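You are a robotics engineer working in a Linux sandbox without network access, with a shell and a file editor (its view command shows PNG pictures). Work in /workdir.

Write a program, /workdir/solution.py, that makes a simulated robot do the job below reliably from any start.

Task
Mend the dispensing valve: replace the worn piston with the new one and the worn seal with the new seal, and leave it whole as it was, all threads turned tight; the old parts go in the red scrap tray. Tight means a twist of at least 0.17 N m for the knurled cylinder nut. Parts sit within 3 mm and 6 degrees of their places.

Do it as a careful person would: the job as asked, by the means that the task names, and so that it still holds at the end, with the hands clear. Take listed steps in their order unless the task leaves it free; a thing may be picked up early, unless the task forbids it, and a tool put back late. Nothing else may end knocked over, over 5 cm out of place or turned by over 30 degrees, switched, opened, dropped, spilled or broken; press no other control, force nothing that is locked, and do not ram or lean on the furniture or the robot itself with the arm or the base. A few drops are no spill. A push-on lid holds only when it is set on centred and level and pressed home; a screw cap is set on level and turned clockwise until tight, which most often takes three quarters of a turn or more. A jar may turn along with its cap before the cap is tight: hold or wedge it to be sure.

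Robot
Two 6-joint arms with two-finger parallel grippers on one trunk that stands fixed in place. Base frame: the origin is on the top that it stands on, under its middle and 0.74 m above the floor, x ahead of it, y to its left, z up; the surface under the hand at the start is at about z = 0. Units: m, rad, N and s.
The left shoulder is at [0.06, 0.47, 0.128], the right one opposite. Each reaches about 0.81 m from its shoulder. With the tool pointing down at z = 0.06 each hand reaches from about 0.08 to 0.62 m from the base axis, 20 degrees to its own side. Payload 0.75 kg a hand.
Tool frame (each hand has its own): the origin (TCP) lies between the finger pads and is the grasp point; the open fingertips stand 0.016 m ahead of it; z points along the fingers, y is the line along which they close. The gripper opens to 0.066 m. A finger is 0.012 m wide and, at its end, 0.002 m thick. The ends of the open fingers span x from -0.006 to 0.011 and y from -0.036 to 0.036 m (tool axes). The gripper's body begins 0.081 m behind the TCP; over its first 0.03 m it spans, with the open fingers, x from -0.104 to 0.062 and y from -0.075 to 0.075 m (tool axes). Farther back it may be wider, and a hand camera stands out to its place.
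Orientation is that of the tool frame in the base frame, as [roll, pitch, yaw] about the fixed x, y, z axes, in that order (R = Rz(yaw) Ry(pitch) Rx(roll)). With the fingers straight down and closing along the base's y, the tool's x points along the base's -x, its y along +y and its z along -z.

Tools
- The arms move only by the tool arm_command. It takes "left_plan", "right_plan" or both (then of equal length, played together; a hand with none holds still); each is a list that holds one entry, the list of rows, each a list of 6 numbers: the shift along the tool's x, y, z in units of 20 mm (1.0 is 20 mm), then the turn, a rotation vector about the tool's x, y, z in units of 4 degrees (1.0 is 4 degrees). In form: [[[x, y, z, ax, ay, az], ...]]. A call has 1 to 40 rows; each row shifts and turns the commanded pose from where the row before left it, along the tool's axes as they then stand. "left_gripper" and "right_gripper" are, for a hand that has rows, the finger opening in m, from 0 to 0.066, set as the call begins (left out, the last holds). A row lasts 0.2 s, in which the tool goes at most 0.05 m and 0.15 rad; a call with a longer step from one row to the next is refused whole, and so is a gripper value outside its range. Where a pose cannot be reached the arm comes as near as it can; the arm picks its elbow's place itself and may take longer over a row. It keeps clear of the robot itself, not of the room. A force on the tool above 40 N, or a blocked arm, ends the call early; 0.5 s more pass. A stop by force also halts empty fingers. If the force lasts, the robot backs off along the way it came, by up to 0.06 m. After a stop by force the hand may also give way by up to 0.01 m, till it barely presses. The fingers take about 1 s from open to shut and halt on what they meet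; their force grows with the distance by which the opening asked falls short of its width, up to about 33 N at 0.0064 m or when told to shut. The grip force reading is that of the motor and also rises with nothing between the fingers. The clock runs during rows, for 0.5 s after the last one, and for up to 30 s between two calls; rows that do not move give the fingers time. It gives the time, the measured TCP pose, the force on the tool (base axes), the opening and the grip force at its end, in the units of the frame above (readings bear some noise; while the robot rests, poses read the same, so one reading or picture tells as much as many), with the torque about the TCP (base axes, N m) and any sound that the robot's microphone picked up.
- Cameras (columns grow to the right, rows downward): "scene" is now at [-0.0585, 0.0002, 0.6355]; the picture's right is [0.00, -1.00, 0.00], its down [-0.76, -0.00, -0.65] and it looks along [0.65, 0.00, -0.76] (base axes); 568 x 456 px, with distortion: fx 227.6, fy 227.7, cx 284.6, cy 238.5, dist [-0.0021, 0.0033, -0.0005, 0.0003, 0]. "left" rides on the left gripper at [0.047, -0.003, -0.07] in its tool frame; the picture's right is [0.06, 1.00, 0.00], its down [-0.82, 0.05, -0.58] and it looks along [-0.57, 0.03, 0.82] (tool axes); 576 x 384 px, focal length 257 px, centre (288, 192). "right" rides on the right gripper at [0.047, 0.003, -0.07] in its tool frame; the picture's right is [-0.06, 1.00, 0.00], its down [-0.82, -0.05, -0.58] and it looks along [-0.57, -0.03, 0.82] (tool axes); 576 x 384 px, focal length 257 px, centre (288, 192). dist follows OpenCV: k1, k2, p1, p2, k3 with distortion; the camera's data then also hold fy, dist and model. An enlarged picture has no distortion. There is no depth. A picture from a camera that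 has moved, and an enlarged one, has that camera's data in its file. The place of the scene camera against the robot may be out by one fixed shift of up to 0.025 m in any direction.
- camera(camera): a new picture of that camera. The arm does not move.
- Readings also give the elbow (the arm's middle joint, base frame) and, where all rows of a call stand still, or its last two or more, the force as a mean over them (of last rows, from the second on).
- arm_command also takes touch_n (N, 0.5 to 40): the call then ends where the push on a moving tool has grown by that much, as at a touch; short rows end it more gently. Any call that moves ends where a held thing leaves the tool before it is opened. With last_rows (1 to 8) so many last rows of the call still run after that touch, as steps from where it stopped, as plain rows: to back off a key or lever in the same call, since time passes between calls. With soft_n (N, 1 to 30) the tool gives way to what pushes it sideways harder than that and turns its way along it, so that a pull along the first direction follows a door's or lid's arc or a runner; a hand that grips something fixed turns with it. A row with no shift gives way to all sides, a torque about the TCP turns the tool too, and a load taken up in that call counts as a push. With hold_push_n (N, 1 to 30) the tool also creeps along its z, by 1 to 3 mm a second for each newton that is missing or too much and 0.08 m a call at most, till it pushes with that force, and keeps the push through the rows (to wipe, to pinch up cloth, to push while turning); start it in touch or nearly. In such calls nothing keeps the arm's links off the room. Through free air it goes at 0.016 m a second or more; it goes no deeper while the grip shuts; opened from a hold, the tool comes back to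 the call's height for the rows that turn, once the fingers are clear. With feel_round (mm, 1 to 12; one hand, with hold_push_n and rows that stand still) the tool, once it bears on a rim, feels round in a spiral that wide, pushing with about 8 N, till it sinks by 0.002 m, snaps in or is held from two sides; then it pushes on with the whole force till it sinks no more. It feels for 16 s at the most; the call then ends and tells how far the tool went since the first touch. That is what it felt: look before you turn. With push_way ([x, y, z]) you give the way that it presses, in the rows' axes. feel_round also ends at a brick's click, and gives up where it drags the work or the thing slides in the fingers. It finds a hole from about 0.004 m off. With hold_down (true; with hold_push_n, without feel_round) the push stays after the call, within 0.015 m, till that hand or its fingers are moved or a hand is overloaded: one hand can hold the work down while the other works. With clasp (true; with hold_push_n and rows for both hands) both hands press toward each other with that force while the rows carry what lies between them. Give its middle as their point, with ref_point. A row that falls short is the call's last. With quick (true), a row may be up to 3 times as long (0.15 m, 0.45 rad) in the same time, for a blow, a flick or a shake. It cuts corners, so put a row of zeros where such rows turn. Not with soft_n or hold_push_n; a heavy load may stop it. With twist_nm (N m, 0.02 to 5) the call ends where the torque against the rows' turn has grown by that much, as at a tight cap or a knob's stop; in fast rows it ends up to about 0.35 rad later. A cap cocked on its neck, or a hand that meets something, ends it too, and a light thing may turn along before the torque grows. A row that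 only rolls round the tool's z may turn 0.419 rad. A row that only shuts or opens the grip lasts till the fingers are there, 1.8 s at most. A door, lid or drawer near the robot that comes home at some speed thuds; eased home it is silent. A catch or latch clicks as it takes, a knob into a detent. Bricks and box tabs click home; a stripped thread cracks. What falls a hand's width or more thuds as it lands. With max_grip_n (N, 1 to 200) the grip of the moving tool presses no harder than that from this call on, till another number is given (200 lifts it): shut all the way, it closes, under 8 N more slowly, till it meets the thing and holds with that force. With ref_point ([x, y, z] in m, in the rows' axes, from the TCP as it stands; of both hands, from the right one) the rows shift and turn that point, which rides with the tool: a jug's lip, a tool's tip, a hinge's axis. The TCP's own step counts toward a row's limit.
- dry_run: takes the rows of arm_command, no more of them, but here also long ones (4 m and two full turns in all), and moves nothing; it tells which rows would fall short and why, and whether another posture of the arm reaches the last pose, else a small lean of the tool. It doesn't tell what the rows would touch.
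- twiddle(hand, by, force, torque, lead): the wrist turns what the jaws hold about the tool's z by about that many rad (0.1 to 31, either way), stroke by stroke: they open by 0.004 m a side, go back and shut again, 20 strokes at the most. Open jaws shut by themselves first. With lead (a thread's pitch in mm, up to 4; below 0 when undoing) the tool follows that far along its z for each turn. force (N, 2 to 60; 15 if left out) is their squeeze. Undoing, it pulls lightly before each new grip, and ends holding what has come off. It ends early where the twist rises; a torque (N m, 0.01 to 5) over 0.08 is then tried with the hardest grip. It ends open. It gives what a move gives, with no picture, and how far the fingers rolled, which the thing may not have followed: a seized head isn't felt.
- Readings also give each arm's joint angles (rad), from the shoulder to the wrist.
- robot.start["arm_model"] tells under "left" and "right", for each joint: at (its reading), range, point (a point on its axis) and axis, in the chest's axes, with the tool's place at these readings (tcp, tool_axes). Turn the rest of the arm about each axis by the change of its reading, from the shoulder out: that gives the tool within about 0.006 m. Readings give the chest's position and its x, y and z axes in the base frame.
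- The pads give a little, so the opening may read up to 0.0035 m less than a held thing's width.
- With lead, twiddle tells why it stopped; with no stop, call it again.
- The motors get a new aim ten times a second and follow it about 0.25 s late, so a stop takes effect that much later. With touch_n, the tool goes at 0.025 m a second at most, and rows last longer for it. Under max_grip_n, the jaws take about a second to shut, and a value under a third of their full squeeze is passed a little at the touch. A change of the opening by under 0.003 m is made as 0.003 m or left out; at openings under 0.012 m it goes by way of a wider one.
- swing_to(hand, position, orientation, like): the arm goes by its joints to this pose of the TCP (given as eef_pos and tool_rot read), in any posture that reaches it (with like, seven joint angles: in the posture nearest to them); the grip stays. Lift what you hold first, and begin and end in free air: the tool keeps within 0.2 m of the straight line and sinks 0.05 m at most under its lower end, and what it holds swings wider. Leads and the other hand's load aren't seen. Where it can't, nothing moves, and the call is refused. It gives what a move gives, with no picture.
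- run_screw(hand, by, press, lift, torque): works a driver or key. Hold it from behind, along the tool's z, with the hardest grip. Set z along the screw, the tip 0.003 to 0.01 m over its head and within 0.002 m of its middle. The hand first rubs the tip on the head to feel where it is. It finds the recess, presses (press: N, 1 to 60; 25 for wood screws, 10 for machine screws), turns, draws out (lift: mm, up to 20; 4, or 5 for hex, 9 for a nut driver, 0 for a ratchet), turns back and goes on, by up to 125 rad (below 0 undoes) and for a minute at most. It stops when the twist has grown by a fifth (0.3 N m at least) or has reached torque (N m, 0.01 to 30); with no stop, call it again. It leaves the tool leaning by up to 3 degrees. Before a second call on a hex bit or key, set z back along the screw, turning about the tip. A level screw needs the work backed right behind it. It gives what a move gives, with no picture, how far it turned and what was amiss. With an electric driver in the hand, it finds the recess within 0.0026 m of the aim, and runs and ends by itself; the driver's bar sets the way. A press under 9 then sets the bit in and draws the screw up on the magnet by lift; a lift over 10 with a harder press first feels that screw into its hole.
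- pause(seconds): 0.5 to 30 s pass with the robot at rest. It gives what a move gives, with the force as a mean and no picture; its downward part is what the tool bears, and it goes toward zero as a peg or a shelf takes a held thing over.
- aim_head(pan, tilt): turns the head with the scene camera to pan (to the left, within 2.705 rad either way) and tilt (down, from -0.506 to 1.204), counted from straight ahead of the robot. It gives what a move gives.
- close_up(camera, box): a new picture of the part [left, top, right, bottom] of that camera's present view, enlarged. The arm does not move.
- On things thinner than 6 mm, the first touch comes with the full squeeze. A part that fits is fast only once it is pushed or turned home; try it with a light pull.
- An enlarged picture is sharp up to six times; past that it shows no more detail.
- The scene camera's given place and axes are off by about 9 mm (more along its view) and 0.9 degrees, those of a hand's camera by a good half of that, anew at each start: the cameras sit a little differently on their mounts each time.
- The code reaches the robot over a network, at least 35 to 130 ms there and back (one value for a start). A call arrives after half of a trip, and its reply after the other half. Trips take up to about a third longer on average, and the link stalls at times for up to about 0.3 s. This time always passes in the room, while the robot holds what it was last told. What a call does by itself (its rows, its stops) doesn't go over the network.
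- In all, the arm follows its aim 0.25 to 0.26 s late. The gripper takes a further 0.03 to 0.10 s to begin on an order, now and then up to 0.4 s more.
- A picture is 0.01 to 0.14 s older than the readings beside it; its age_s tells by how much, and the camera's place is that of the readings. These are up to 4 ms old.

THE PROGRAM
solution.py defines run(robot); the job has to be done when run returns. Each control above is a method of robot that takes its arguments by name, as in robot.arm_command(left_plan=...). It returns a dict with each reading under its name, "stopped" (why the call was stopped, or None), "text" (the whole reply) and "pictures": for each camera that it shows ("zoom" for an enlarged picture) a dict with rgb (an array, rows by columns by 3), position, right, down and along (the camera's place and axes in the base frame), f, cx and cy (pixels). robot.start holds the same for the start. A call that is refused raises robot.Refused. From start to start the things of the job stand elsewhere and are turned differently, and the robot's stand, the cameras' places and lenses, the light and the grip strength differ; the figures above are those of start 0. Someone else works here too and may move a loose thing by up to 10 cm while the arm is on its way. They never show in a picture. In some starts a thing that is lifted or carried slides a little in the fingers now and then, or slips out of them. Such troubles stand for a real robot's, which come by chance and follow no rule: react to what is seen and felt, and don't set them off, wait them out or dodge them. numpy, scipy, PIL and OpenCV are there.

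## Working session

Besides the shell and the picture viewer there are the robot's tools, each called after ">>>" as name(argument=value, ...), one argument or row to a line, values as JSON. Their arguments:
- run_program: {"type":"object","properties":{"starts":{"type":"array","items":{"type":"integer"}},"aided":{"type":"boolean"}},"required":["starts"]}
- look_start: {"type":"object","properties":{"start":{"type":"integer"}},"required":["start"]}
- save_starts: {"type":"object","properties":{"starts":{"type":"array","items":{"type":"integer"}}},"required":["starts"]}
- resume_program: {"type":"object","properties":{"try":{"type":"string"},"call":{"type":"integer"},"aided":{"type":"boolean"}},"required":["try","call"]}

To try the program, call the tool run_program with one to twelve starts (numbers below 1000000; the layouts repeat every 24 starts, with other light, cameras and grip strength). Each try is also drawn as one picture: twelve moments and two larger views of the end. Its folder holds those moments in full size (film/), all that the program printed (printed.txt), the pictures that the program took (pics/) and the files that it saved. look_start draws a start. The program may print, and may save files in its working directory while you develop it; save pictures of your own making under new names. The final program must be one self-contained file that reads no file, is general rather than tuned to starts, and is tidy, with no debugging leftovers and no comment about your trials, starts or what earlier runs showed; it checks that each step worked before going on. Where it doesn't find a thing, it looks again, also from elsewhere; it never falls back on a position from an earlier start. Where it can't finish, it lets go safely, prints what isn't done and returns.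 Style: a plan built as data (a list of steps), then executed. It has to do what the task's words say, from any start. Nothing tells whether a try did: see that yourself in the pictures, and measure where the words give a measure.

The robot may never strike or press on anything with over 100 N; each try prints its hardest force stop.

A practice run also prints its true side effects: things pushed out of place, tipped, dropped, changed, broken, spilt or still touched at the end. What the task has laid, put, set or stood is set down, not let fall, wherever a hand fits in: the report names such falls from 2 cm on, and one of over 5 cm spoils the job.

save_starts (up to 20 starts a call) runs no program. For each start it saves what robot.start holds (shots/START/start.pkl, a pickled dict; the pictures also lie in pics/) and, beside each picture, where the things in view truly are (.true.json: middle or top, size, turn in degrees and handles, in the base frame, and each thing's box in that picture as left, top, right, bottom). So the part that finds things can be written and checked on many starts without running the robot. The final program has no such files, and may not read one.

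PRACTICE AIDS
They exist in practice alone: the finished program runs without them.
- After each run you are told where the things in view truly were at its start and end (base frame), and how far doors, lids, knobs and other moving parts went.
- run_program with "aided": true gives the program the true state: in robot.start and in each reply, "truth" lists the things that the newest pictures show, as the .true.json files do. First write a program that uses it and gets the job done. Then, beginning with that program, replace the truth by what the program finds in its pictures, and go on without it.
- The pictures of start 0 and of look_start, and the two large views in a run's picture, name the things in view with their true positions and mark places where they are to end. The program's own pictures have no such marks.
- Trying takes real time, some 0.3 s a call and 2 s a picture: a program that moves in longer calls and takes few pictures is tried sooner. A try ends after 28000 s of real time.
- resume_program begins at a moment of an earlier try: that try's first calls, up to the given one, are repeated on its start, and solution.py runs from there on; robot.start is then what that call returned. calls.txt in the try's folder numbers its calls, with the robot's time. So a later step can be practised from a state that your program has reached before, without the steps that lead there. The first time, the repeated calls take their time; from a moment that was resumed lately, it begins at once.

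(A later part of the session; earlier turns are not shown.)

```bash
cd /workdir/dev; cat model.py bench.py
```

```text
from see import *
# ---------------------------------------------------------------- the things (sizes in mm, origin under the middle)

STUD = 29
PORT = np.array([-24, 0, 38]) * MM


def stand_shape():
    """The bolted part of the valve: plate, legs, body and the two studs."""
    shape = Shape().box((-24, 24), (-38, 38), (40, 72)).box((-39.1, 39.1), (-65.1, 65.1), (0, 6.5), "xy", (1,))
    for side in (-1, 1):
        shape.box((-21, 21), (24 * side, 38 * side), (8, 40), "z")
        shape.ring(6, 9, (-27, 54 * side)).ring(6, 9, (27, 54 * side))
        shape.drum(2.95, (72, 130.5), (0, side * STUD), rings=(0,)).ring(1.85, 133.1, (0, side * STUD))
    return shape.ring(12.25, 72)


def piston_shape():
    shape = Shape().drum(17.03, (35.9, 46.7)).ring(15.87, 48).ring(17.03, 39).ring(17.03, 42.5)
    shape.drum(7.03, (48, 56.4)).ring(5.55, 58)
    return shape.drum(3, (5, 34.7), rings=()).drum(1.3, (0, 5), rings=(0,), wall=False)


def seal_shape():
    return Shape().drum(11.03, (1.3, 22)).drum(9.7, (0, 1.3), rings=(), wall=False).ring(11.03, 4.4).ring(11.03, 7.3)


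def nut_shape():
    return Shape().drum(10.9, (3.8, 12.9)).drum(7.5, (0, 4), rings=()).ring(10.22, 14).ring(3.95, 14).ring(3.28, 13.5)


def tray_shape():
    shape = Shape().box((-66, 66), (-51, 51), (0, 4), "")
    for side in (-1, 1):
        shape.box((-69, 69), (50 * side, 54 * side), (0, 28), "").line((-58, 54 * side, 28), (58, 54 * side, 28))
        shape.box((65 * side, 69 * side), (-54, 54), (0, 28), "").line((69 * side, -43, 28), (69 * side, 43, 28))
    return shape


def finger_edges(width):
    shape = Shape()
    for side in (-1, 1):
        for a, b in (((7.7, -0.11, 16), (-1.78, -0.11, 16)), ((-1.78, -0.11, 16), (-14.57, 3.5, -20)),
                     ((8.52, 2.74, 14), (12.33, 11.16, -5))):
            shape.line(*[(x, side * (width / MM / 2 + y), z) for x, y, z in (a, b)])
    return shape


@lru_cache(maxsize=32)
def fingers_shape(width):
    shape = Shape()
    for side in (-1, 1):
        sections = ((16, -1.8, 8.6, 1.8), (-20, -14.6, 15.3, 18), (-55, -27, 22, 36), (-81, -36, 24, 42))
        shape.solid([(x, side * (width / MM / 2 + y), z) for z, x0, x1, thick in sections
                     for x in (x0, x1) for y in (0, thick)], 0.6)
    return shape


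HAND = (Shape().box((-104, 62), (-18, 18), (-111, -81)).box((-40, 35), (-75, 75), (-111, -81))
        .box((30, 64), (-22, 22), (-90, -58)).box((-50, 50), (-50, 50), (-240, -111)))
STAND = stand_shape()
MAST = Shape().drum(58, (0, 15)).solid([(r * np.cos(t) - z / 4, r * np.sin(t), z) for z, r in ((0, 45), (320, 38))
                                        for t in np.arange(12) * np.pi / 6])
LINK = Shape().box((-45, 45), (-45, 45), (-40, 340))


class Kind:
    """How a thing looks, how it comes to rest on the mat, and how it is held.

    Tint is against the mat's. Anchor and radius give the middle and the size of its bulk. Tilts are its ways of lying
    and laid the one in which it is set down (degrees). A round thing looks alike all round its own z. The fingers take
    it across its width at the height of its grip, its axis crossing the tool's x at pad. On the valve the hand may lean
    by so many degrees against that axis.
    """

    def __init__(self, shape, tint, anchor, radius, tilts=(0,), laid=0, round=True, width=0, grip=0, lean=0, pad=2):
        self.shape, self.tint, self.round = shape, np.array(tint), round
        self.anchor, self.radius, self.width, self.grip = EZ * anchor * MM, radius * MM, width * MM, grip * MM
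        self.tilts, self.laid, self.lean = np.radians(tilts), np.radians(laid), np.radians(lean)
        self.step = np.pi / 12 if round else np.pi
        self.opening = min(self.width + 0.014, 0.066)
        self.pad, self.height = np.array([pad, 0, 10.5]) * MM, np.vstack(shape.corners)[:, 2].max()

    def lying(self, at, tilt=0.0, heading=0.0):
        """Its pose at rest with the anchor over a point of the surface."""
        R = rot(EZ * heading) @ rot(EY * tilt)
        return pose(at - R @ self.anchor * [1, 1, 0] - EZ * self.shape.bottom(pose(R=R)), R)

    def headings(self, tilt, step):
        if abs(np.sin(tilt)) > 0.01:
            return np.arange(0, 2 * np.pi, step)
        return [0.0] if self.round else np.arange(-np.pi / 2, np.pi / 2, step)

    def landings(self, tilt):
        """The tilts at which it may be let go to be no farther from upright than now, each with the one it settles at."""
        rests = [rest for rest in self.tilts if self.laid <= rest <= max(tilt + 0.1, self.laid)]
        overs = np.radians([0, 15, 30] if self.height < 0.025 else [0])
        return [(rest + over, rest) for rest in rests for over in overs[:2 if rest else 3] if not over or rest + over < tilt]

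    def alike(self, T):
        """The poses that cannot be told from T."""
        return [spun(T, turn) for turn in np.arange(0, 6.28, self.step)]

    def grasp(self, lean):
        """The tool's pose in the thing's own frame; the fingers close along its x."""
        return pose(EZ * self.grip, down(-np.pi / 2) @ rot(EY * lean)) @ pose(-self.pad)

    def grasps(self, most=np.pi):
        """The grasps across its width that lean by so much at the most."""
        return [self.grasp(lean) for lean in np.radians(np.arange(-165, 181, 15)) if abs(lean) < most + 0.01]

    def end_grasps(self):
        """The grasps by its two ends, if it is short enough."""
        turns = [rot(EZ * flip) for flip in (0, np.pi) if self.height < 0.025]
        return [pose(EZ * self.height / 2, rot(EX * np.pi / 2) @ R) @ pose(-self.pad) for R in turns]

    def span(self, grasp):
        return self.height if abs(grasp[2, 1]) > 0.7 else self.width


GREY = (0.23, 0.08)
SQUAT = dict(tilts=(0, 90, 180))
TOPPLING = dict(tilts=(0, 66, 90, 136, 180), laid=66)
SEAL = Kind(seal_shape().ring(3.13, 21.3), GREY, 11, 12, width=21, grip=17.5, **SQUAT)
WORN_SEAL = Kind(seal_shape().ring(4.55, 22), (0.5, -0.28), 11, 12, width=21, grip=17.5, **SQUAT)
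PISTON = Kind(piston_shape(), (0.18, 0.05), 41, 16, width=33, grip=41, lean=45, **TOPPLING)
WORN_PISTON = Kind(piston_shape(), (0.3, -0.03), 41, 16, width=33, grip=41, lean=45, **TOPPLING)
SPRING = Kind(Coil(8.95, 1.17, 20), (0.38, -0.7), 10, 11, (0, 90), width=19.5, grip=11, lean=30)
NUT = Kind(nut_shape(), GREY, 8, 11, width=20.6, grip=8, pad=0, **SQUAT)
CYLINDER = Kind(Shape().box((-23.9, 23.9), (-38, 38), (0, 52)).ring(3.3, 52, (0, STUD)).ring(3.3, 52, (0, -STUD)),
                (-0.36, 0.58), 26, 34, round=False, width=47.8, grip=33, lean=15)
HOLDER = Kind(Shape().box((-30, 30), (-30, 30), (0, 38), levels=(1,)).ring(3.4, 38), GREY, 19, 36, round=False)
TRAY = Kind(tray_shape(), (1.2, -0.09), 14, 62, round=False)
from arm import *
# ---------------------------------------------------------------- the bench and what is where on it

class Thing:
    """One thing: its pose T in the valve's frame if that is known, or the arm that holds it and that arm's grasp.

    A part of the valve has a seat, and meets it so much higher as its entry says.
    """

    def __init__(self, name, kind, seat=None, entry=0, seated=False):
        self.name, self.kind, self.entry, self.seated = name, kind, entry * MM, seated
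        self.seat = None if seat is None else pose(np.array(seat) * MM)
        self.T = self.seat if seated else None
        self.arm = self.grasp = self.planned = self.last_seen = None

    @property
    def pose(self):
        return self.arm.tool @ inv(self.grasp) if self.arm else self.T

    @property
    def middle(self):
        return apply(self.pose, self.kind.anchor)

    @property
    def height(self):
        """How far it is above its seat."""
        return self.pose[2, 3] - self.seat[2, 3]

    def over_seat(self, within):
        return np.linalg.norm((self.pose - self.seat)[:2, 3]) < within

    def lost(self):
        self.last_seen = self.last_seen if self.pose is None else self.middle * [1, 1, 0]
        self.T, self.arm, self.seated = None, None, False

    def seen_at(self, T):
        """Takes a new pose, turned about its own axis so as to be most like the old one."""
        if self.T is not None:
            turn = inv(T) @ self.T
            turn = np.arctan2(turn[1, 0] - turn[0, 1], turn[0, 0] + turn[1, 1])
            T = spun(T, self.kind.step * round(turn / self.kind.step))
        self.T = T


class Head:
    """The scene camera; fix takes the poses that it gives into the valve's frame."""

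    def __init__(self, robot):
        self.robot, self.mat, self.fix, self.whole = robot, mat_tint(robot.start["pictures"]["scene"]), np.eye(4), None

    def turn(self, pan, tilt):
        self.robot.aim_head(pan=pan, tilt=tilt)
        self.picture()

    def picture(self, at=None, radius=0.0):
        if at is None:
            picture = self.whole = self.robot.camera(camera="scene")["pictures"]["scene"]
        else:
            box = View(self.whole).box(apply(inv(self.fix), at), radius)
            picture = self.robot.close_up(camera="scene", box=box)["pictures"]["zoom"]
        view = View(picture, mat=self.mat)
        view.T = self.fix @ view.T
        return view


class Bench:
    """The robot and the things round it."""

    def __init__(self, robot):
        self.robot, self.head = robot, Head(robot)
        self.left, self.right = self.arms = Arm(robot, "left"), Arm(robot, "right")
        self.things = {thing.name: thing for thing in (
            Thing("left nut", NUT, (0, STUD, 124), 11, True), Thing("right nut", NUT, (0, -STUD, 124), 11, True),
            Thing("cylinder", CYLINDER, (0, 0, 72), 61, True), Thing("spring", SPRING, (0, 0, 98), 10, True),
            Thing("worn piston", WORN_PISTON, (0, 0, 50), 34, True), Thing("worn seal", WORN_SEAL, (0, 0, 62), 10, True),
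            Thing("tray", TRAY), Thing("holder", HOLDER),
            Thing("new piston", PISTON, (0, 0, 50), 34), Thing("new seal", SEAL, (0, 0, 62), 10))}
        self.clutter, self.bare = np.zeros((0, 3)), np.zeros((0, 3))

    def held_by(self, arm):
        return next((thing for thing in self.things.values() if thing.arm is arm), None)

    def valve(self, but=None):
        """The solids of the valve as far as it is put together, with their poses."""
        parts = [thing for thing in self.things.values() if thing.seated and thing is not but]
        if self.things["cylinder"].seated:
            parts = [thing for thing in parts if thing.kind in (CYLINDER, NUT)]
        return [(STAND, np.eye(4))] + [(thing.kind.shape, thing.T) for thing in parts]

    def ledge(self):
        """The height of the valve's top face, on which a fallen thing may come to rest."""
        return 0.124 if self.things["cylinder"].seated else 0.072

    def floor_under(self, thing):
        """The height of what a loose thing lies on: the mat, the valve's plate or its top."""
        x, y, z = np.abs(thing.middle)
        return self.ledge() if z > 0.07 else 0.0065 if x < 0.039 and y < 0.065 else 0.0

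    def loose(self, but=None):
        return [(thing.kind.shape, thing.pose) for thing in self.things.values()
                if not thing.seated and thing is not but and thing.pose is not None]

    def screens(self, camera, but=None):
        """All that may hide something from a camera."""
        robot = [camera.fingers] if camera in self.arms else self.left.body() + self.right.body()
        return self.valve(but) + self.loose(but) + robot

    def cloud(self, but=None):
        """Points on all that the hand has to keep clear of."""
        solids = self.valve(but) + self.loose(but) + [(MAST, self.left.base)]
        return np.vstack([apply(T, shape.skin) for shape, T in solids] + [self.clutter])

    def find_valve(self, camera, view, near, reach):
        """The valve's pose in the frame of a view, found by its blue cylinder, or None."""
        lift, T = pose(self.things["cylinder"].seat[:3, 3]), view.T
        view.T = inv(lift) @ T
        best = (0.5, None)
        for point in candidates(view, CYLINDER, [], near, reach)[:3]:
            close = camera.picture(apply(lift, point), 0.11)
            seen = close.T
            for _, guess in guesses(view, CYLINDER, [], point)[:6]:
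                close.T = inv(guess) @ seen
                match = register(close, self.valve(), [camera.fingers] if camera in self.arms else [], 0.01,
                                 (0.03, 0.05 if camera in self.arms else 0.016), (6, 5, 4, 3, 2, 1.5, 1, 0.7))
                log("  valve? share %.2f n %d" % (match.share, match.count), guess[:3, 3] * 1000, "yaw %.2f" % rotvec(guess)[2], match.numbers * 1000)  #dev
                if match.share > best[0]:
                    best = match.share, seen @ inv(close.T)
                    keep("valve", close, self.valve())  #dev
                if best[0] > 0.65:
                    break
            if best[1] is not None:
                break
        view.T = T
        return best[1]

    def look(self, arm):
        """Corrects where the arm thinks its hand is, by the valve in its camera's picture."""
        view = arm.picture()
        before = view.T  #dev
        if not arm.calibrated:
            valve = self.find_valve(arm, view, np.zeros(3), 0.1)
            if valve is None:
                return False
            view.T = inv(valve) @ view.T
        match = register(view, self.valve(), self.loose() + [arm.fingers])
        log("   look share %.2f n %d" % (match.share, match.count), gap(before @ inv(arm.mount), view.T @ inv(arm.mount)) * 1000); keep("look", view, self.valve(), self.loose() + [arm.fingers])  #dev
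        good = match.share > 0.5 and match.count > 40
        if good:
            arm.learn(view.T, match.information)
        return good

    def seek(self, camera, view, thing, near, reach, floor=0.0):
        """Searches a view for a loose thing that lies at the height of a floor, with a closer look at each likely patch."""
        known, best = self.screens(camera, thing), (0.46, None)
        for point in candidates(view, thing.kind, known, near, reach, floor)[:5]:
            close = camera.picture(point, 2 * thing.kind.radius + 0.02)
            sure, T = identify(close, thing.kind, known, point, floor, 0.003 if camera in self.arms else 0.0003)
            log("   seek", thing.name, point * 1000, "sure %.2f" % sure); keep("seek", close, [(thing.kind.shape, T)] if sure else [], known)  #dev
            best = max(best, (sure, T), key=first)
            if best[0] > 0.6:
                break
        if best[1] is not None:
            self.note(thing, best[1])
        return best[1] is not None

    def search(self, camera, view, thing):
        """Seeks a loose thing round where it was, on top of the valve, and all over the bench; tells whether it shows."""
        before = thing.last_seen if thing.T is None else thing.middle
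        areas = [] if before is None else [(before, 0.16), (np.zeros(3), 0.04, self.ledge())][:1 + (thing.kind.radius < 0.02)]
        if not any(self.seek(camera, view, thing, *area) for area in areas + [((0, -0.03, 0), 0.3 + 2.5 * thing.kind.radius + 0.03)]):
            thing.lost()
        return thing.T is not None

    def note(self, thing, T):
        """Takes in where a loose thing was seen; what is in the tray goes with it."""
        if thing.kind is TRAY and thing.T is not None:
            for part in filter(self.scrapped, list(self.things.values())):
                part.T = moved(part.T, (T - thing.T)[:3, 3])
        thing.seen_at(T)
        self.clutter = self.clutter[np.linalg.norm((self.clutter - thing.middle)[:, :2], axis=1) > 1.5 * thing.kind.radius + 0.01]

    def stays(self, camera, view, thing):
        """Whether a view leaves it open, or shows, that a loose thing is where it was."""
        known = self.screens(camera, thing)
        if thing.kind is not TRAY:
            colour, judged = colour_score(view, thing.kind, thing.T, known)
            return judged < 0.5 or colour > -0.2
        chart = Chart(view, known, thing.middle, 0.16, 0.003)
        outline = chart.shadow([(TRAY.shape, thing.T)])
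        amiss = (chart.red & ~chart.widen(outline, 0.006)) | (chart.mat & ~chart.widen(~outline, 0.006))
        log("   tray amiss %.0f of %.0f" % (np.sum(amiss & ~chart.hidden) * 9, np.sum(outline & ~chart.hidden) * 9))  #dev
        return np.sum(amiss & ~chart.hidden) * chart.cell ** 2 < 0.0006

    def glance(self):
        """Checks with the head that the loose things are where they were, and searches for those that are not."""
        view = self.head.picture(np.array([0, 0.02, 0]), 0.33)
        keep("glance", view, self.loose(), self.valve())  #dev
        for thing in self.things.values():
            if thing.seated or thing.arm or self.scrapped(thing):
                continue
            if thing.T is None or not self.stays(self.head, view, thing):
                if thing.T is not None: log("   gone:", thing.name)  #dev
                self.search(self.head, view, thing)

    def port_shows(self):
        """Whether the head sees the cylinder's port on the side that faces the robot."""
        port = apply(self.things["cylinder"].seat, PORT)
        view = self.head.picture(port, 0.04)
        keep("port", view, self.valve())  #dev
        return (tints(view.colours(view.project([[port]])))[0, 0] - view.mat)[1] < CYLINDER.tint[1] / 2

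    def scrapped(self, thing):
        tray = self.things["tray"]
        if thing.kind not in (WORN_PISTON, WORN_SEAL) or thing.T is None or thing.arm or tray.T is None:
            return False
        return bool(np.all(np.abs(apply(inv(tray.T), thing.middle)) < [0.06, 0.045, 0.05]))

    def chart(self):
        """Notes with the head where the mat is bare and what else stands on it."""
        view = self.head.picture()
        known = self.screens(self.head)
        chart = Chart(view, known, (0.1, 0, 0), 0.6, 0.005)
        chart.other *= ~chart.shadow(known, 0.012)
        self.clutter = clutter(chart)
        self.bare = chart.points[::4, ::4][~chart.widen(~chart.mat | chart.hidden, 0.04)[::4, ::4]]
```

```bash
cd /workdir/dev; cat arm.py kin.py geo.py
```

```text
from kin import *
from find import *
class Trouble(Exception):
    """Something did not go as it should."""


MOUNTS = {side: pose([0.0472, -0.0029 * s, -0.07], Rotation.from_matrix(np.c_[
    [0.0594 * s, 0.9982, 0], [-0.8167, 0.0486 * s, -0.5749], [-0.5739, 0.0348 * s, 0.8182]]).as_matrix())
    for side, s in (("left", 1), ("right", -1))}
STIFFNESS = np.array([45, 265, 230, 78, 37, 10.4])
SAG = np.array([0, -11, -4, 0, 0, 0]) * 0.001
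FRICTION = np.array([3, 17, 10, 2, 5, 3]) * 0.001
HOME = np.array([0, -0.35, 1.6, 0, 1.89, 0])


class Arm:
    """One arm: where its tool truly is in the valve's frame, and moves that allow for its soft, sticky joints.

    Errors holds the offsets of the six joints, three sags, the valve's shift and turn, and what is left over near the
    present posture. Band holds, for each joint, the middle and the half width of the lag at which it stays put.
    """

    def __init__(self, robot, side):
        self.robot, self.side, self.chain = robot, side, Chain(robot.start, side)
        self.mount, self.mat = MOUNTS[side], mat_tint(robot.start["pictures"][side])
        self.valve, self.errors, self.calibrated = np.eye(4), np.zeros(18), False
        self.doubt = np.diag(np.r_[[0.025] * 6, [0.012] * 3, 0.02, 0.02, 0.03, [0.0007] * 3, [0.003] * 3] ** 2)
        self.band = np.c_[SAG, FRICTION]
        self.band_doubt = np.array([np.diag([0.005, 0.3 * half]) ** 2 for half in FRICTION])
        self.read(robot.start)
        self.seen_at, self.command, self.in_step = self.q, None, False

    def read(self, reply):
        self.width, self.torque = reply[self.side + "_width"], reply[self.side + "_ft_torque"][2]
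        self.q = self.blend(np.array(reply[self.side + "_joint angles"])[JOINTS], read_pose(reply, self.side))
        self.last = {k: reply.get(k) for k in ("clock", self.side + "_ft_force", self.side + "_ft_torque", self.side + "_gripper_force", "sound", "stopped")}  #dev
        if reply.get("sound") or reply.get("stopped"): log("   !!", reply["text"][:300].replace("\n", " | "))  #dev

    def blend(self, q, T):
        """The joint angles that agree best with a reading of the joints and a reading of the pose."""
        here, J = self.chain.forward(q)
        weight = 1 / np.repeat([0.0001, 0.001], 3) ** 2
        return q + np.linalg.solve(J.T @ (weight[:, None] * J) + np.eye(6) / 0.001 ** 2, J.T @ (weight * gap(here, T)))

    def bent(self, q, errors):
        """The true joint angles: the read ones with their offsets and their sag under the arm's weight."""
        T, J = self.chain.forward(q)
        lever = (J[2] + 0.1 * np.cross(J[3:].T, -T[:3, 2])[:, 2]) / 0.3
        return q + errors[:6] + np.r_[0, errors[6], errors[7], errors[8], errors[8], 0] * lever

    def frame(self, errors):
        """The robot's base in the valve's frame."""
        return inv(nudged(self.valve, np.r_[errors[9:11], 0, 0, 0, errors[11]]))

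    def tool_at(self, q, errors):
        return nudged(self.frame(errors) @ self.chain.forward(self.bent(q, errors))[0], errors[12:])

    @property
    def tool(self):
        return self.tool_at(self.q, self.errors)

    @property
    def base(self):
        return self.frame(self.errors)

    @property
    def fingers(self):
        return fingers_shape(round(self.width, 4)), self.tool

    def body(self):
        """The solids of the whole arm with their poses."""
        bones = apply(self.base, self.chain.bones(self.q))
        links = [(LINK, pose(a, swing(EZ, b - a))) for a, b in zip(bones, bones[1:])]
        return [self.fingers, (HAND, self.tool), *links]

    def angles(self, goal, q=None):
        """The joint readings, next to q or in the usual posture, at which the tool truly has this pose; or None."""
        goal = inv(self.base) @ nudged(goal, -self.errors[12:])
        true = self.chain.solve(goal, self.chain.guess(goal) if q is None else self.bent(q, self.errors))
        if true is None:
            return None
        q = true - self.errors[:6]
        return q + true - self.bent(q, self.errors)

    def picture(self, at=None, radius=0.0):
        """A view from the hand camera, enlarged round a point if one is given."""
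        if at is None:
            picture = self.robot.camera(camera=self.side)["pictures"][self.side]
        else:
            whole = View(self.robot.start["pictures"][self.side], self.tool @ self.mount)
            picture = self.robot.close_up(camera=self.side, box=whole.box(at, radius))["pictures"]["zoom"]
        view = View(picture, mat=self.mat)
        self.q = self.blend(self.q, view.T @ inv(MOUNTS[self.side]))
        view.T = self.tool @ self.mount
        return view

    def learn(self, camera, information):
        """Takes in a measurement of where the hand camera is."""
        travel = np.abs(self.q - self.seen_at).max()
        kept = np.r_[np.ones(12), np.full(6, np.exp(-travel / 0.25) * 0.95)]
        fresh = np.r_[np.zeros(12), [0.0007] * 3, [0.003] * 3] ** 2 * (1 - kept ** 2)
        before, doubt = self.errors * kept, self.doubt * np.outer(kept, kept) + np.diag(fresh)
        noise = np.linalg.inv(information + np.eye(6)) * 0.7 ** 2 + np.diag(np.repeat([0.0001, 0.001], 3) ** 2)
        errors = before
        for _ in range(3):
            here = self.tool_at(self.q, errors) @ self.mount
            H = np.stack([gap(here, self.tool_at(self.q, errors + step) @ self.mount) for step in np.eye(18) * 1e-6], 1) / 1e-6
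            gain = doubt @ H.T @ np.linalg.inv(H @ doubt @ H.T + noise)
            errors = before + gain @ (gap(here, camera) + H @ (errors - before))
        self.errors, self.doubt, self.seen_at = errors, (np.eye(18) - gain @ H) @ doubt, self.q

    def find_mount(self):
        """Measures how the camera sits on the hand, from the fingers' edges at two openings."""
        sights, start = [], self.mount
        for width, radius in ((0.018, 0.024), (0.044, 0.036)):
            self.grip(width)
            view = self.picture(apply(self.tool, [0, 0, 0.004]), radius)
            view.T = start
            sights.append((view, finger_edges(self.width), lambda x: start @ inv(nudged(start, x)), ()))
        match = fit(sights, [0.005] * 3 + [0.008] * 3, np.array([3, 2, 1.2, 0.6, 0.3, 0.2]) * MM, search=0.012)
        log("  mount", self.side, "share %.2f" % match.share, match.count, match.numbers * 1000)  #dev
        if match.share > 0.6:
            self.mount = nudged(start, match.numbers)
        return match.share > 0.6

    def send(self, rows, **options):
        """Plays rows; a stop leaves the commanded pose unknown."""
        for k in range(0, len(rows), 40):
            reply = self.robot.arm_command(**{self.side + "_plan": [rows[k:k + 40]]}, **options)
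            self.read(reply)
            if reply["stopped"]:
                self.in_step = False
                raise Trouble("the %s arm was stopped: %s" % (self.side, reply["stopped"]))

    def synchronise(self):
        """Makes the commanded pose known exactly, by a swing to where the tool is."""
        q = self.q + SAG
        self.command, self.band[:, 0], self.in_step = self.chain.forward(q)[0], SAG, True
        self.band_doubt[:, 0, 0] += 0.003 ** 2
        self.read(self.robot.swing_to(hand=self.side, position=self.command[:3, 3].tolist(), like=np.insert(q, 2, 0).tolist(),
                                      orientation=Rotation.from_matrix(self.command[:3, :3]).as_euler("xyz").tolist()))

    def play(self, commands, **options):
        """Takes the commanded pose through those of these joint angles."""
        rows = []
        for q in commands:
            whole = gap(self.command, self.chain.forward(q)[0])
            parts = int(max(np.linalg.norm(whole[:3]) / 0.048, np.linalg.norm(whole[3:]) / 0.145)) + 1
            for _ in range(parts):
                after = nudged(self.command, whole / parts)
                step = inv(self.command) @ after
                rows.append(np.r_[step[:3, 3] / 0.02, np.degrees(rotvec(step)) / 4].tolist())
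                self.command = after
        self.send(rows, **options)

    def between(self, a, b, pace):
        """Joint angles on the straight way from a to b, a row's travel apart."""
        J = self.chain.forward((a + b) / 2)[1]
        parts = int(max(np.linalg.norm(J[:3] @ (b - a)) / pace, np.abs(b - a).max() / 0.13, np.linalg.norm(J[3:] @ (b - a)) / 0.13)) + 1
        return list(a + np.outer(np.arange(1, parts + 1) / parts, b - a))

    def follow(self, path, force=None, free=True):
        """Goes through joint angles, each joint led by as much as its friction takes.

        With force, the tool also presses that hard at the end. Only a free move teaches the joints' dead bands, or
        shows that the robot has left its commanded pose elsewhere.
        """
        if not self.in_step:
            self.synchronise()
        path = np.array([self.q, *path])
        path = np.vstack([path[:-1], path[-2] + np.outer([0.7, 1], path[-1] - path[-2])])
        bias, half = self.band.T
        commands, way, mark = [], np.zeros(6), path[0]
        for before, q in zip(path, path[1:]):
            going = np.abs(q - mark) > 0.0003
            way, mark = np.where(going, np.sign(q - mark), way), np.where(going, q, mark)
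            if not commands:
                commands.append(before + bias + 0.9 * way * half)
            commands.append(q + bias + way * half)
        lead = commands[-1]
        if force is None:
            commands += [lead, lead, path[-1] + bias + 0.3 * way * half]
        else:
            extra = self.levers(np.zeros(3)).T @ force / STIFFNESS
            commands += [lead + extra * share for share in (0, 0, 0.2, 0.4, 0.6, 0.8, 1, 1, 1)]
        self.play(commands)
        if free and force is None:
            self.in_step = bool(np.all(np.abs(path[-1] - self.q) < 0.015 + 1.5 * half))
            if not self.in_step: log("   !! out of step", (path[-1] - self.q) * 1000, self.band[:, 0] * 1000)  #dev
            self.learn_bands(lead - self.q, way * self.in_step, path)

    def learn_bands(self, lag, way, path):
        self.band_doubt[:, 0, 0] += (0.0005 + 0.01 * min(np.abs(path[-1] - path[0])[:5].max(), 0.5)) ** 2
        self.band_doubt[:, 1, 1] += 0.0002 ** 2
        for j in np.flatnonzero(way):
            H = np.array([1, way[j]])
            turned = (self.q[j] - (path[:, j].min() if way[j] > 0 else path[:, j].max())) * way[j]
            surprise = lag[j] - H @ self.band[j]
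            if abs(surprise) < 0.03 and (turned > 0.0015 or surprise * way[j] > 0):
                gain = self.band_doubt[j] @ H / (H @ self.band_doubt[j] @ H + 0.0008 ** 2)
                self.band[j] += gain * surprise
                self.band_doubt[j] -= np.outer(gain, H @ self.band_doubt[j])

    def move(self, goal, pace=0.01, **options):
        """Goes to a pose along a straight line."""
        T, path = self.tool, [self.q]
        whole = gap(T, goal)
        parts = int(max(np.linalg.norm(whole[:3]) / pace, np.linalg.norm(whole[3:]) / min(0.13, 6 * pace))) + 1
        for k in range(1, parts + 1):
            path.append(self.angles(nudged(T, whole * k / parts), path[-1]))
            if path[-1] is None or np.abs(path[-1] - path[-2]).max() > 0.6:
                raise Trouble("the %s arm cannot reach there" % self.side)
        self.follow(path[1:], **options)
        log("    move t %.0f miss" % self.last["clock"], gap(goal, self.tool) * 1000, "w %.4f" % self.width, "F", self.last[self.side + "_ft_force"])  #dev

    def settle(self, goal, within):
        """Moves until the tool is this near to the goal, or after some tries nearly so."""
        for slack in (1, 1.25, 1.6, 2, 2.5):
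            miss = gap(self.tool, goal)
            if np.linalg.norm(miss[:3]) < within * slack and np.linalg.norm(miss[3:]) < 0.012 * slack:
                return
            self.move(goal, pace=np.clip(np.linalg.norm(miss[:3]) / 4, 0.003, 0.01))
        if np.linalg.norm(gap(self.tool, goal)[:3]) > 0.004:
            self.in_step = False
            raise Trouble("the %s hand does not settle" % self.side)

    @property
    def aim(self):
        """The joint angles of the commanded pose."""
        return self.chain.solve(self.command, self.q)

    @property
    def twist(self):
        """The torque against a clockwise turn of the upright tool, less the wrist's friction: as read, and by the lag."""
        middle, half = self.band[5]
        return (self.torque + STIFFNESS[5] * (self.q[5] + middle - self.aim[5])) / 2 - STIFFNESS[5] * half

    def levers(self, point):
        """How fast each joint moves a point of the tool."""
        T, J = self.chain.forward(self.q)
        return self.base[:3, :3] @ (J[:3] + np.cross(J[3:].T, T[:3, :3] @ point).T)

    def trim(self, point, target, within=0.0004, tries=8):
        """Pulses two joints until the shoulder alone would lower a point of the tool onto the target."""
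        boost, last = np.zeros(2), np.zeros(2)
        for attempt in range(tries + 1):
            J, miss = self.levers(point), target - apply(self.tool, point)
            flatten = np.c_[np.eye(2), -J[:2, 1] / J[2, 1]]
            J, miss = flatten @ J, flatten @ miss
            if np.linalg.norm(miss) < within or attempt == tries:
                log("    trimmed in", attempt, miss * 1000)  #dev
                return
            pair = max([[3, 4], [0, 4], [3, 2], [0, 2]], key=lambda pair: min(np.linalg.svd(J[:, pair])[1][-1], 0.1))
            turn = np.linalg.solve(J[:, pair], miss)
            turn *= np.abs(turn) * np.linalg.norm(J[:, pair], axis=0) > 0.45 * within
            boost = np.where(turn * last > 0.5 * last ** 2, boost + 0.002, 0 * boost)
            rest, pulse, last = self.aim, self.aim, turn
            rest[pair] = np.where(turn != 0, (self.q + self.band[:, 0])[pair] + turn, rest[pair])
            pulse[pair] = rest[pair] + np.sign(turn) * (self.band[pair, 1] + boost) + 0.5 * turn
            self.play([pulse, pulse, rest])

    def sink(self, point, depth):
        """Lowers a point of the tool with the shoulder alone, while friction holds the other joints."""
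        start, turn = self.aim, -depth / self.levers(point)[2, 1]
        edge = self.q[1] + self.band[1, 0] + np.sign(turn) * self.band[1, 1]
        shares = np.r_[np.linspace(0, 1, int(abs(depth) / 0.002) + 2), 1]
        self.play([np.r_[start[0], edge + share * turn, start[2:]] for share in shares])

    def grip(self, width):
        """Sets the fingers while the arm rests."""
        if not self.in_step:
            self.synchronise()
        rows = 4 + int(abs(width - self.width) > 0.04) * 2
        self.play([self.q + self.band[:, 0]] * rows, **{self.side + "_gripper": float(width)})

    def roll(self, to, pace=0.4, sink=0.0):
        """Commands the wrist to an angle, which rises anticlockwise as seen from behind, and the tool on along its z."""
        turn = to - self.aim[5]
        rows = int(abs(turn) / pace) + 1
        self.command = spun(self.command, -turn) @ pose(EZ * sink)
        self.send([[0, 0, sink / 0.02, 0, 0, 0]] * bool(sink) + [[0, 0, 0, 0, 0, -np.degrees(turn / rows) / 4]] * rows + [[0] * 6])
from geo import *
# ---------------------------------------------------------------- the arms

JOINTS = [0, 1, 3, 4, 5, 6]
WRIST = 0.2


class Chain:
    """The arm's geometry as the motors' readings give it."""

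    def __init__(self, start, side):
        model = start["arm_model"][side]
        chest = pose(start["chest position"], Rotation.from_matrix(np.array(start["chest axes"]).T).as_matrix())
        self.rest = np.array(model["at"])[JOINTS]
        self.limits = np.array(model["range"])[JOINTS].T
        self.points = apply(chest, np.array(model["point"])[JOINTS])
        self.axes = unit(np.array(model["axis"])[JOINTS] @ chest[:3, :3].T)
        self.tool = chest @ pose(model["tcp"], Rotation.from_matrix(np.array(model["tool_axes"]).T).as_matrix())

    def forward(self, q):
        """The tool's pose and its Jacobian."""
        T, axes, points = np.eye(4), [], []
        for axis, point, turn in zip(self.axes, self.points, q - self.rest):
            axes.append(T[:3, :3] @ axis)
            points.append(apply(T, point))
            R = cv2.Rodrigues(axis * turn)[0]
            T = T @ pose(point - R @ point, R)
        T = T @ self.tool
        return T, np.c_[np.cross(axes, T[:3, 3] - np.array(points)), axes].T

    def solve(self, goal, q):
        """The joint angles next to q that give the pose, or None."""
        for _ in range(40):
            T, J = self.forward(q)
            miss = gap(T, goal)
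            if np.abs(miss).max() < 1e-6:
                return q
            step = np.linalg.solve(J.T @ J + 1e-7 * np.eye(6), J.T @ miss)
            q = np.clip(q + step * min(1, 0.4 / np.abs(step).max()), *self.limits)
        return None

    def guess(self, goal):
        """Nearly the joint angles for a pose, with the elbow up and the wrist bent down."""
        way, upper, fore = apply(goal, -EZ * WRIST) - self.points[1], *np.diff(self.points[[1, 2, 4]], axis=0)
        a, b, c = np.linalg.norm([upper, fore, way], axis=1)
        bend = np.arccos(np.clip((c * c - a * a - b * b) / (2 * a * b), -1, 1))
        lean = angle(way, EZ) - np.arctan2(b * np.sin(bend), a + b * np.cos(bend))
        lean -= np.arctan2(np.cross(EZ, upper) @ self.axes[1], upper[2])
        sense = np.sign(self.axes[0][2])
        q = np.r_[sense * np.arctan2(way[1], way[0]), self.rest[1] + lean, self.rest[2] + bend - angle(upper, fore), 0, 0, 0]
        turn = inv(self.forward(q)[0]) @ goal
        q[3:] = sense * np.arctan2(turn[1, 2], turn[0, 2]), angle(turn[:3, 2], EZ), sense * np.arctan2(turn[2, 1], -turn[2, 0])
        return q

    def bones(self, q):
        """Where the shoulder, the elbow and the wrist are."""
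        turn = rot(self.axes[0] * (q[0] - self.rest[0])) @ rot(self.axes[1] * (q[1] - self.rest[1]))
        elbow = self.points[1] + turn @ (self.points[2] - self.points[1])
        return np.array([self.points[1], elbow, apply(self.forward(q)[0], -EZ * WRIST)])


def read_pose(reply, side):
    return pose(reply[side + "_eef_pos"], Rotation.from_euler("xyz", reply[side + "_tool_rot"]).as_matrix())
from functools import cached_property, lru_cache

import cv2
import numpy as np
from scipy.spatial import ConvexHull, cKDTree
from scipy.spatial.transform import Rotation

MM = 0.001
EX, EY, EZ = np.eye(3)


# ---------------------------------------------------------------- poses

def first(items):
    return items[0]


def unit(v):
    v = np.asarray(v, float)
    return v / np.maximum(np.linalg.norm(v, axis=-1, keepdims=True), 1e-12)


def rot(vector):
    return Rotation.from_rotvec(vector).as_matrix()


def rotvec(R):
    return Rotation.from_matrix(R[:3, :3]).as_rotvec()


def pose(p=(0, 0, 0), R=None):
    T = np.eye(4)
    T[:3, 3] = p
    if R is not None:
        T[:3, :3] = R
    return T


def inv(T):
    return pose(-T[:3, :3].T @ T[:3, 3], T[:3, :3].T)


def apply(T, points):
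    return np.asarray(points, float) @ T[:3, :3].T + T[:3, 3]


def moved(T, shift):
    return pose(shift) @ T


def nudged(T, step):
    """T shifted by step[:3] and turned about its own origin by step[3:], in the outer axes."""
    return pose(T[:3, 3] + step[:3], rot(step[3:]) @ T[:3, :3])


def gap(T, goal):
    """The step for which nudged(T, step) is the goal."""
    return np.r_[goal[:3, 3] - T[:3, 3], rotvec(goal[:3, :3] @ T[:3, :3].T)]


def swing(a, b):
    """The least rotation that turns direction a into direction b."""
    a, b = unit(a), unit(b)
    axis = np.cross(a, b)
    if np.linalg.norm(axis) < 1e-9:
        axis = np.cross(a, EX if abs(a[0]) < 0.9 else EY)
    return rot(unit(axis) * np.arccos(np.clip(a @ b, -1, 1)))


def angle(a, b):
    return float(np.arccos(np.clip(unit(a) @ unit(b), -1, 1)))


def down(yaw):
    """Tool axes with the fingers straight down; at yaw 0 they close along the base's y."""
    return rot(EZ * yaw) @ np.diag([-1.0, 1.0, -1.0])


def backed(tool, by=0.045):
    return tool @ pose(-EZ * by)


def spun(T, turn):
    return T @ pose(R=rot(EZ * turn))
```

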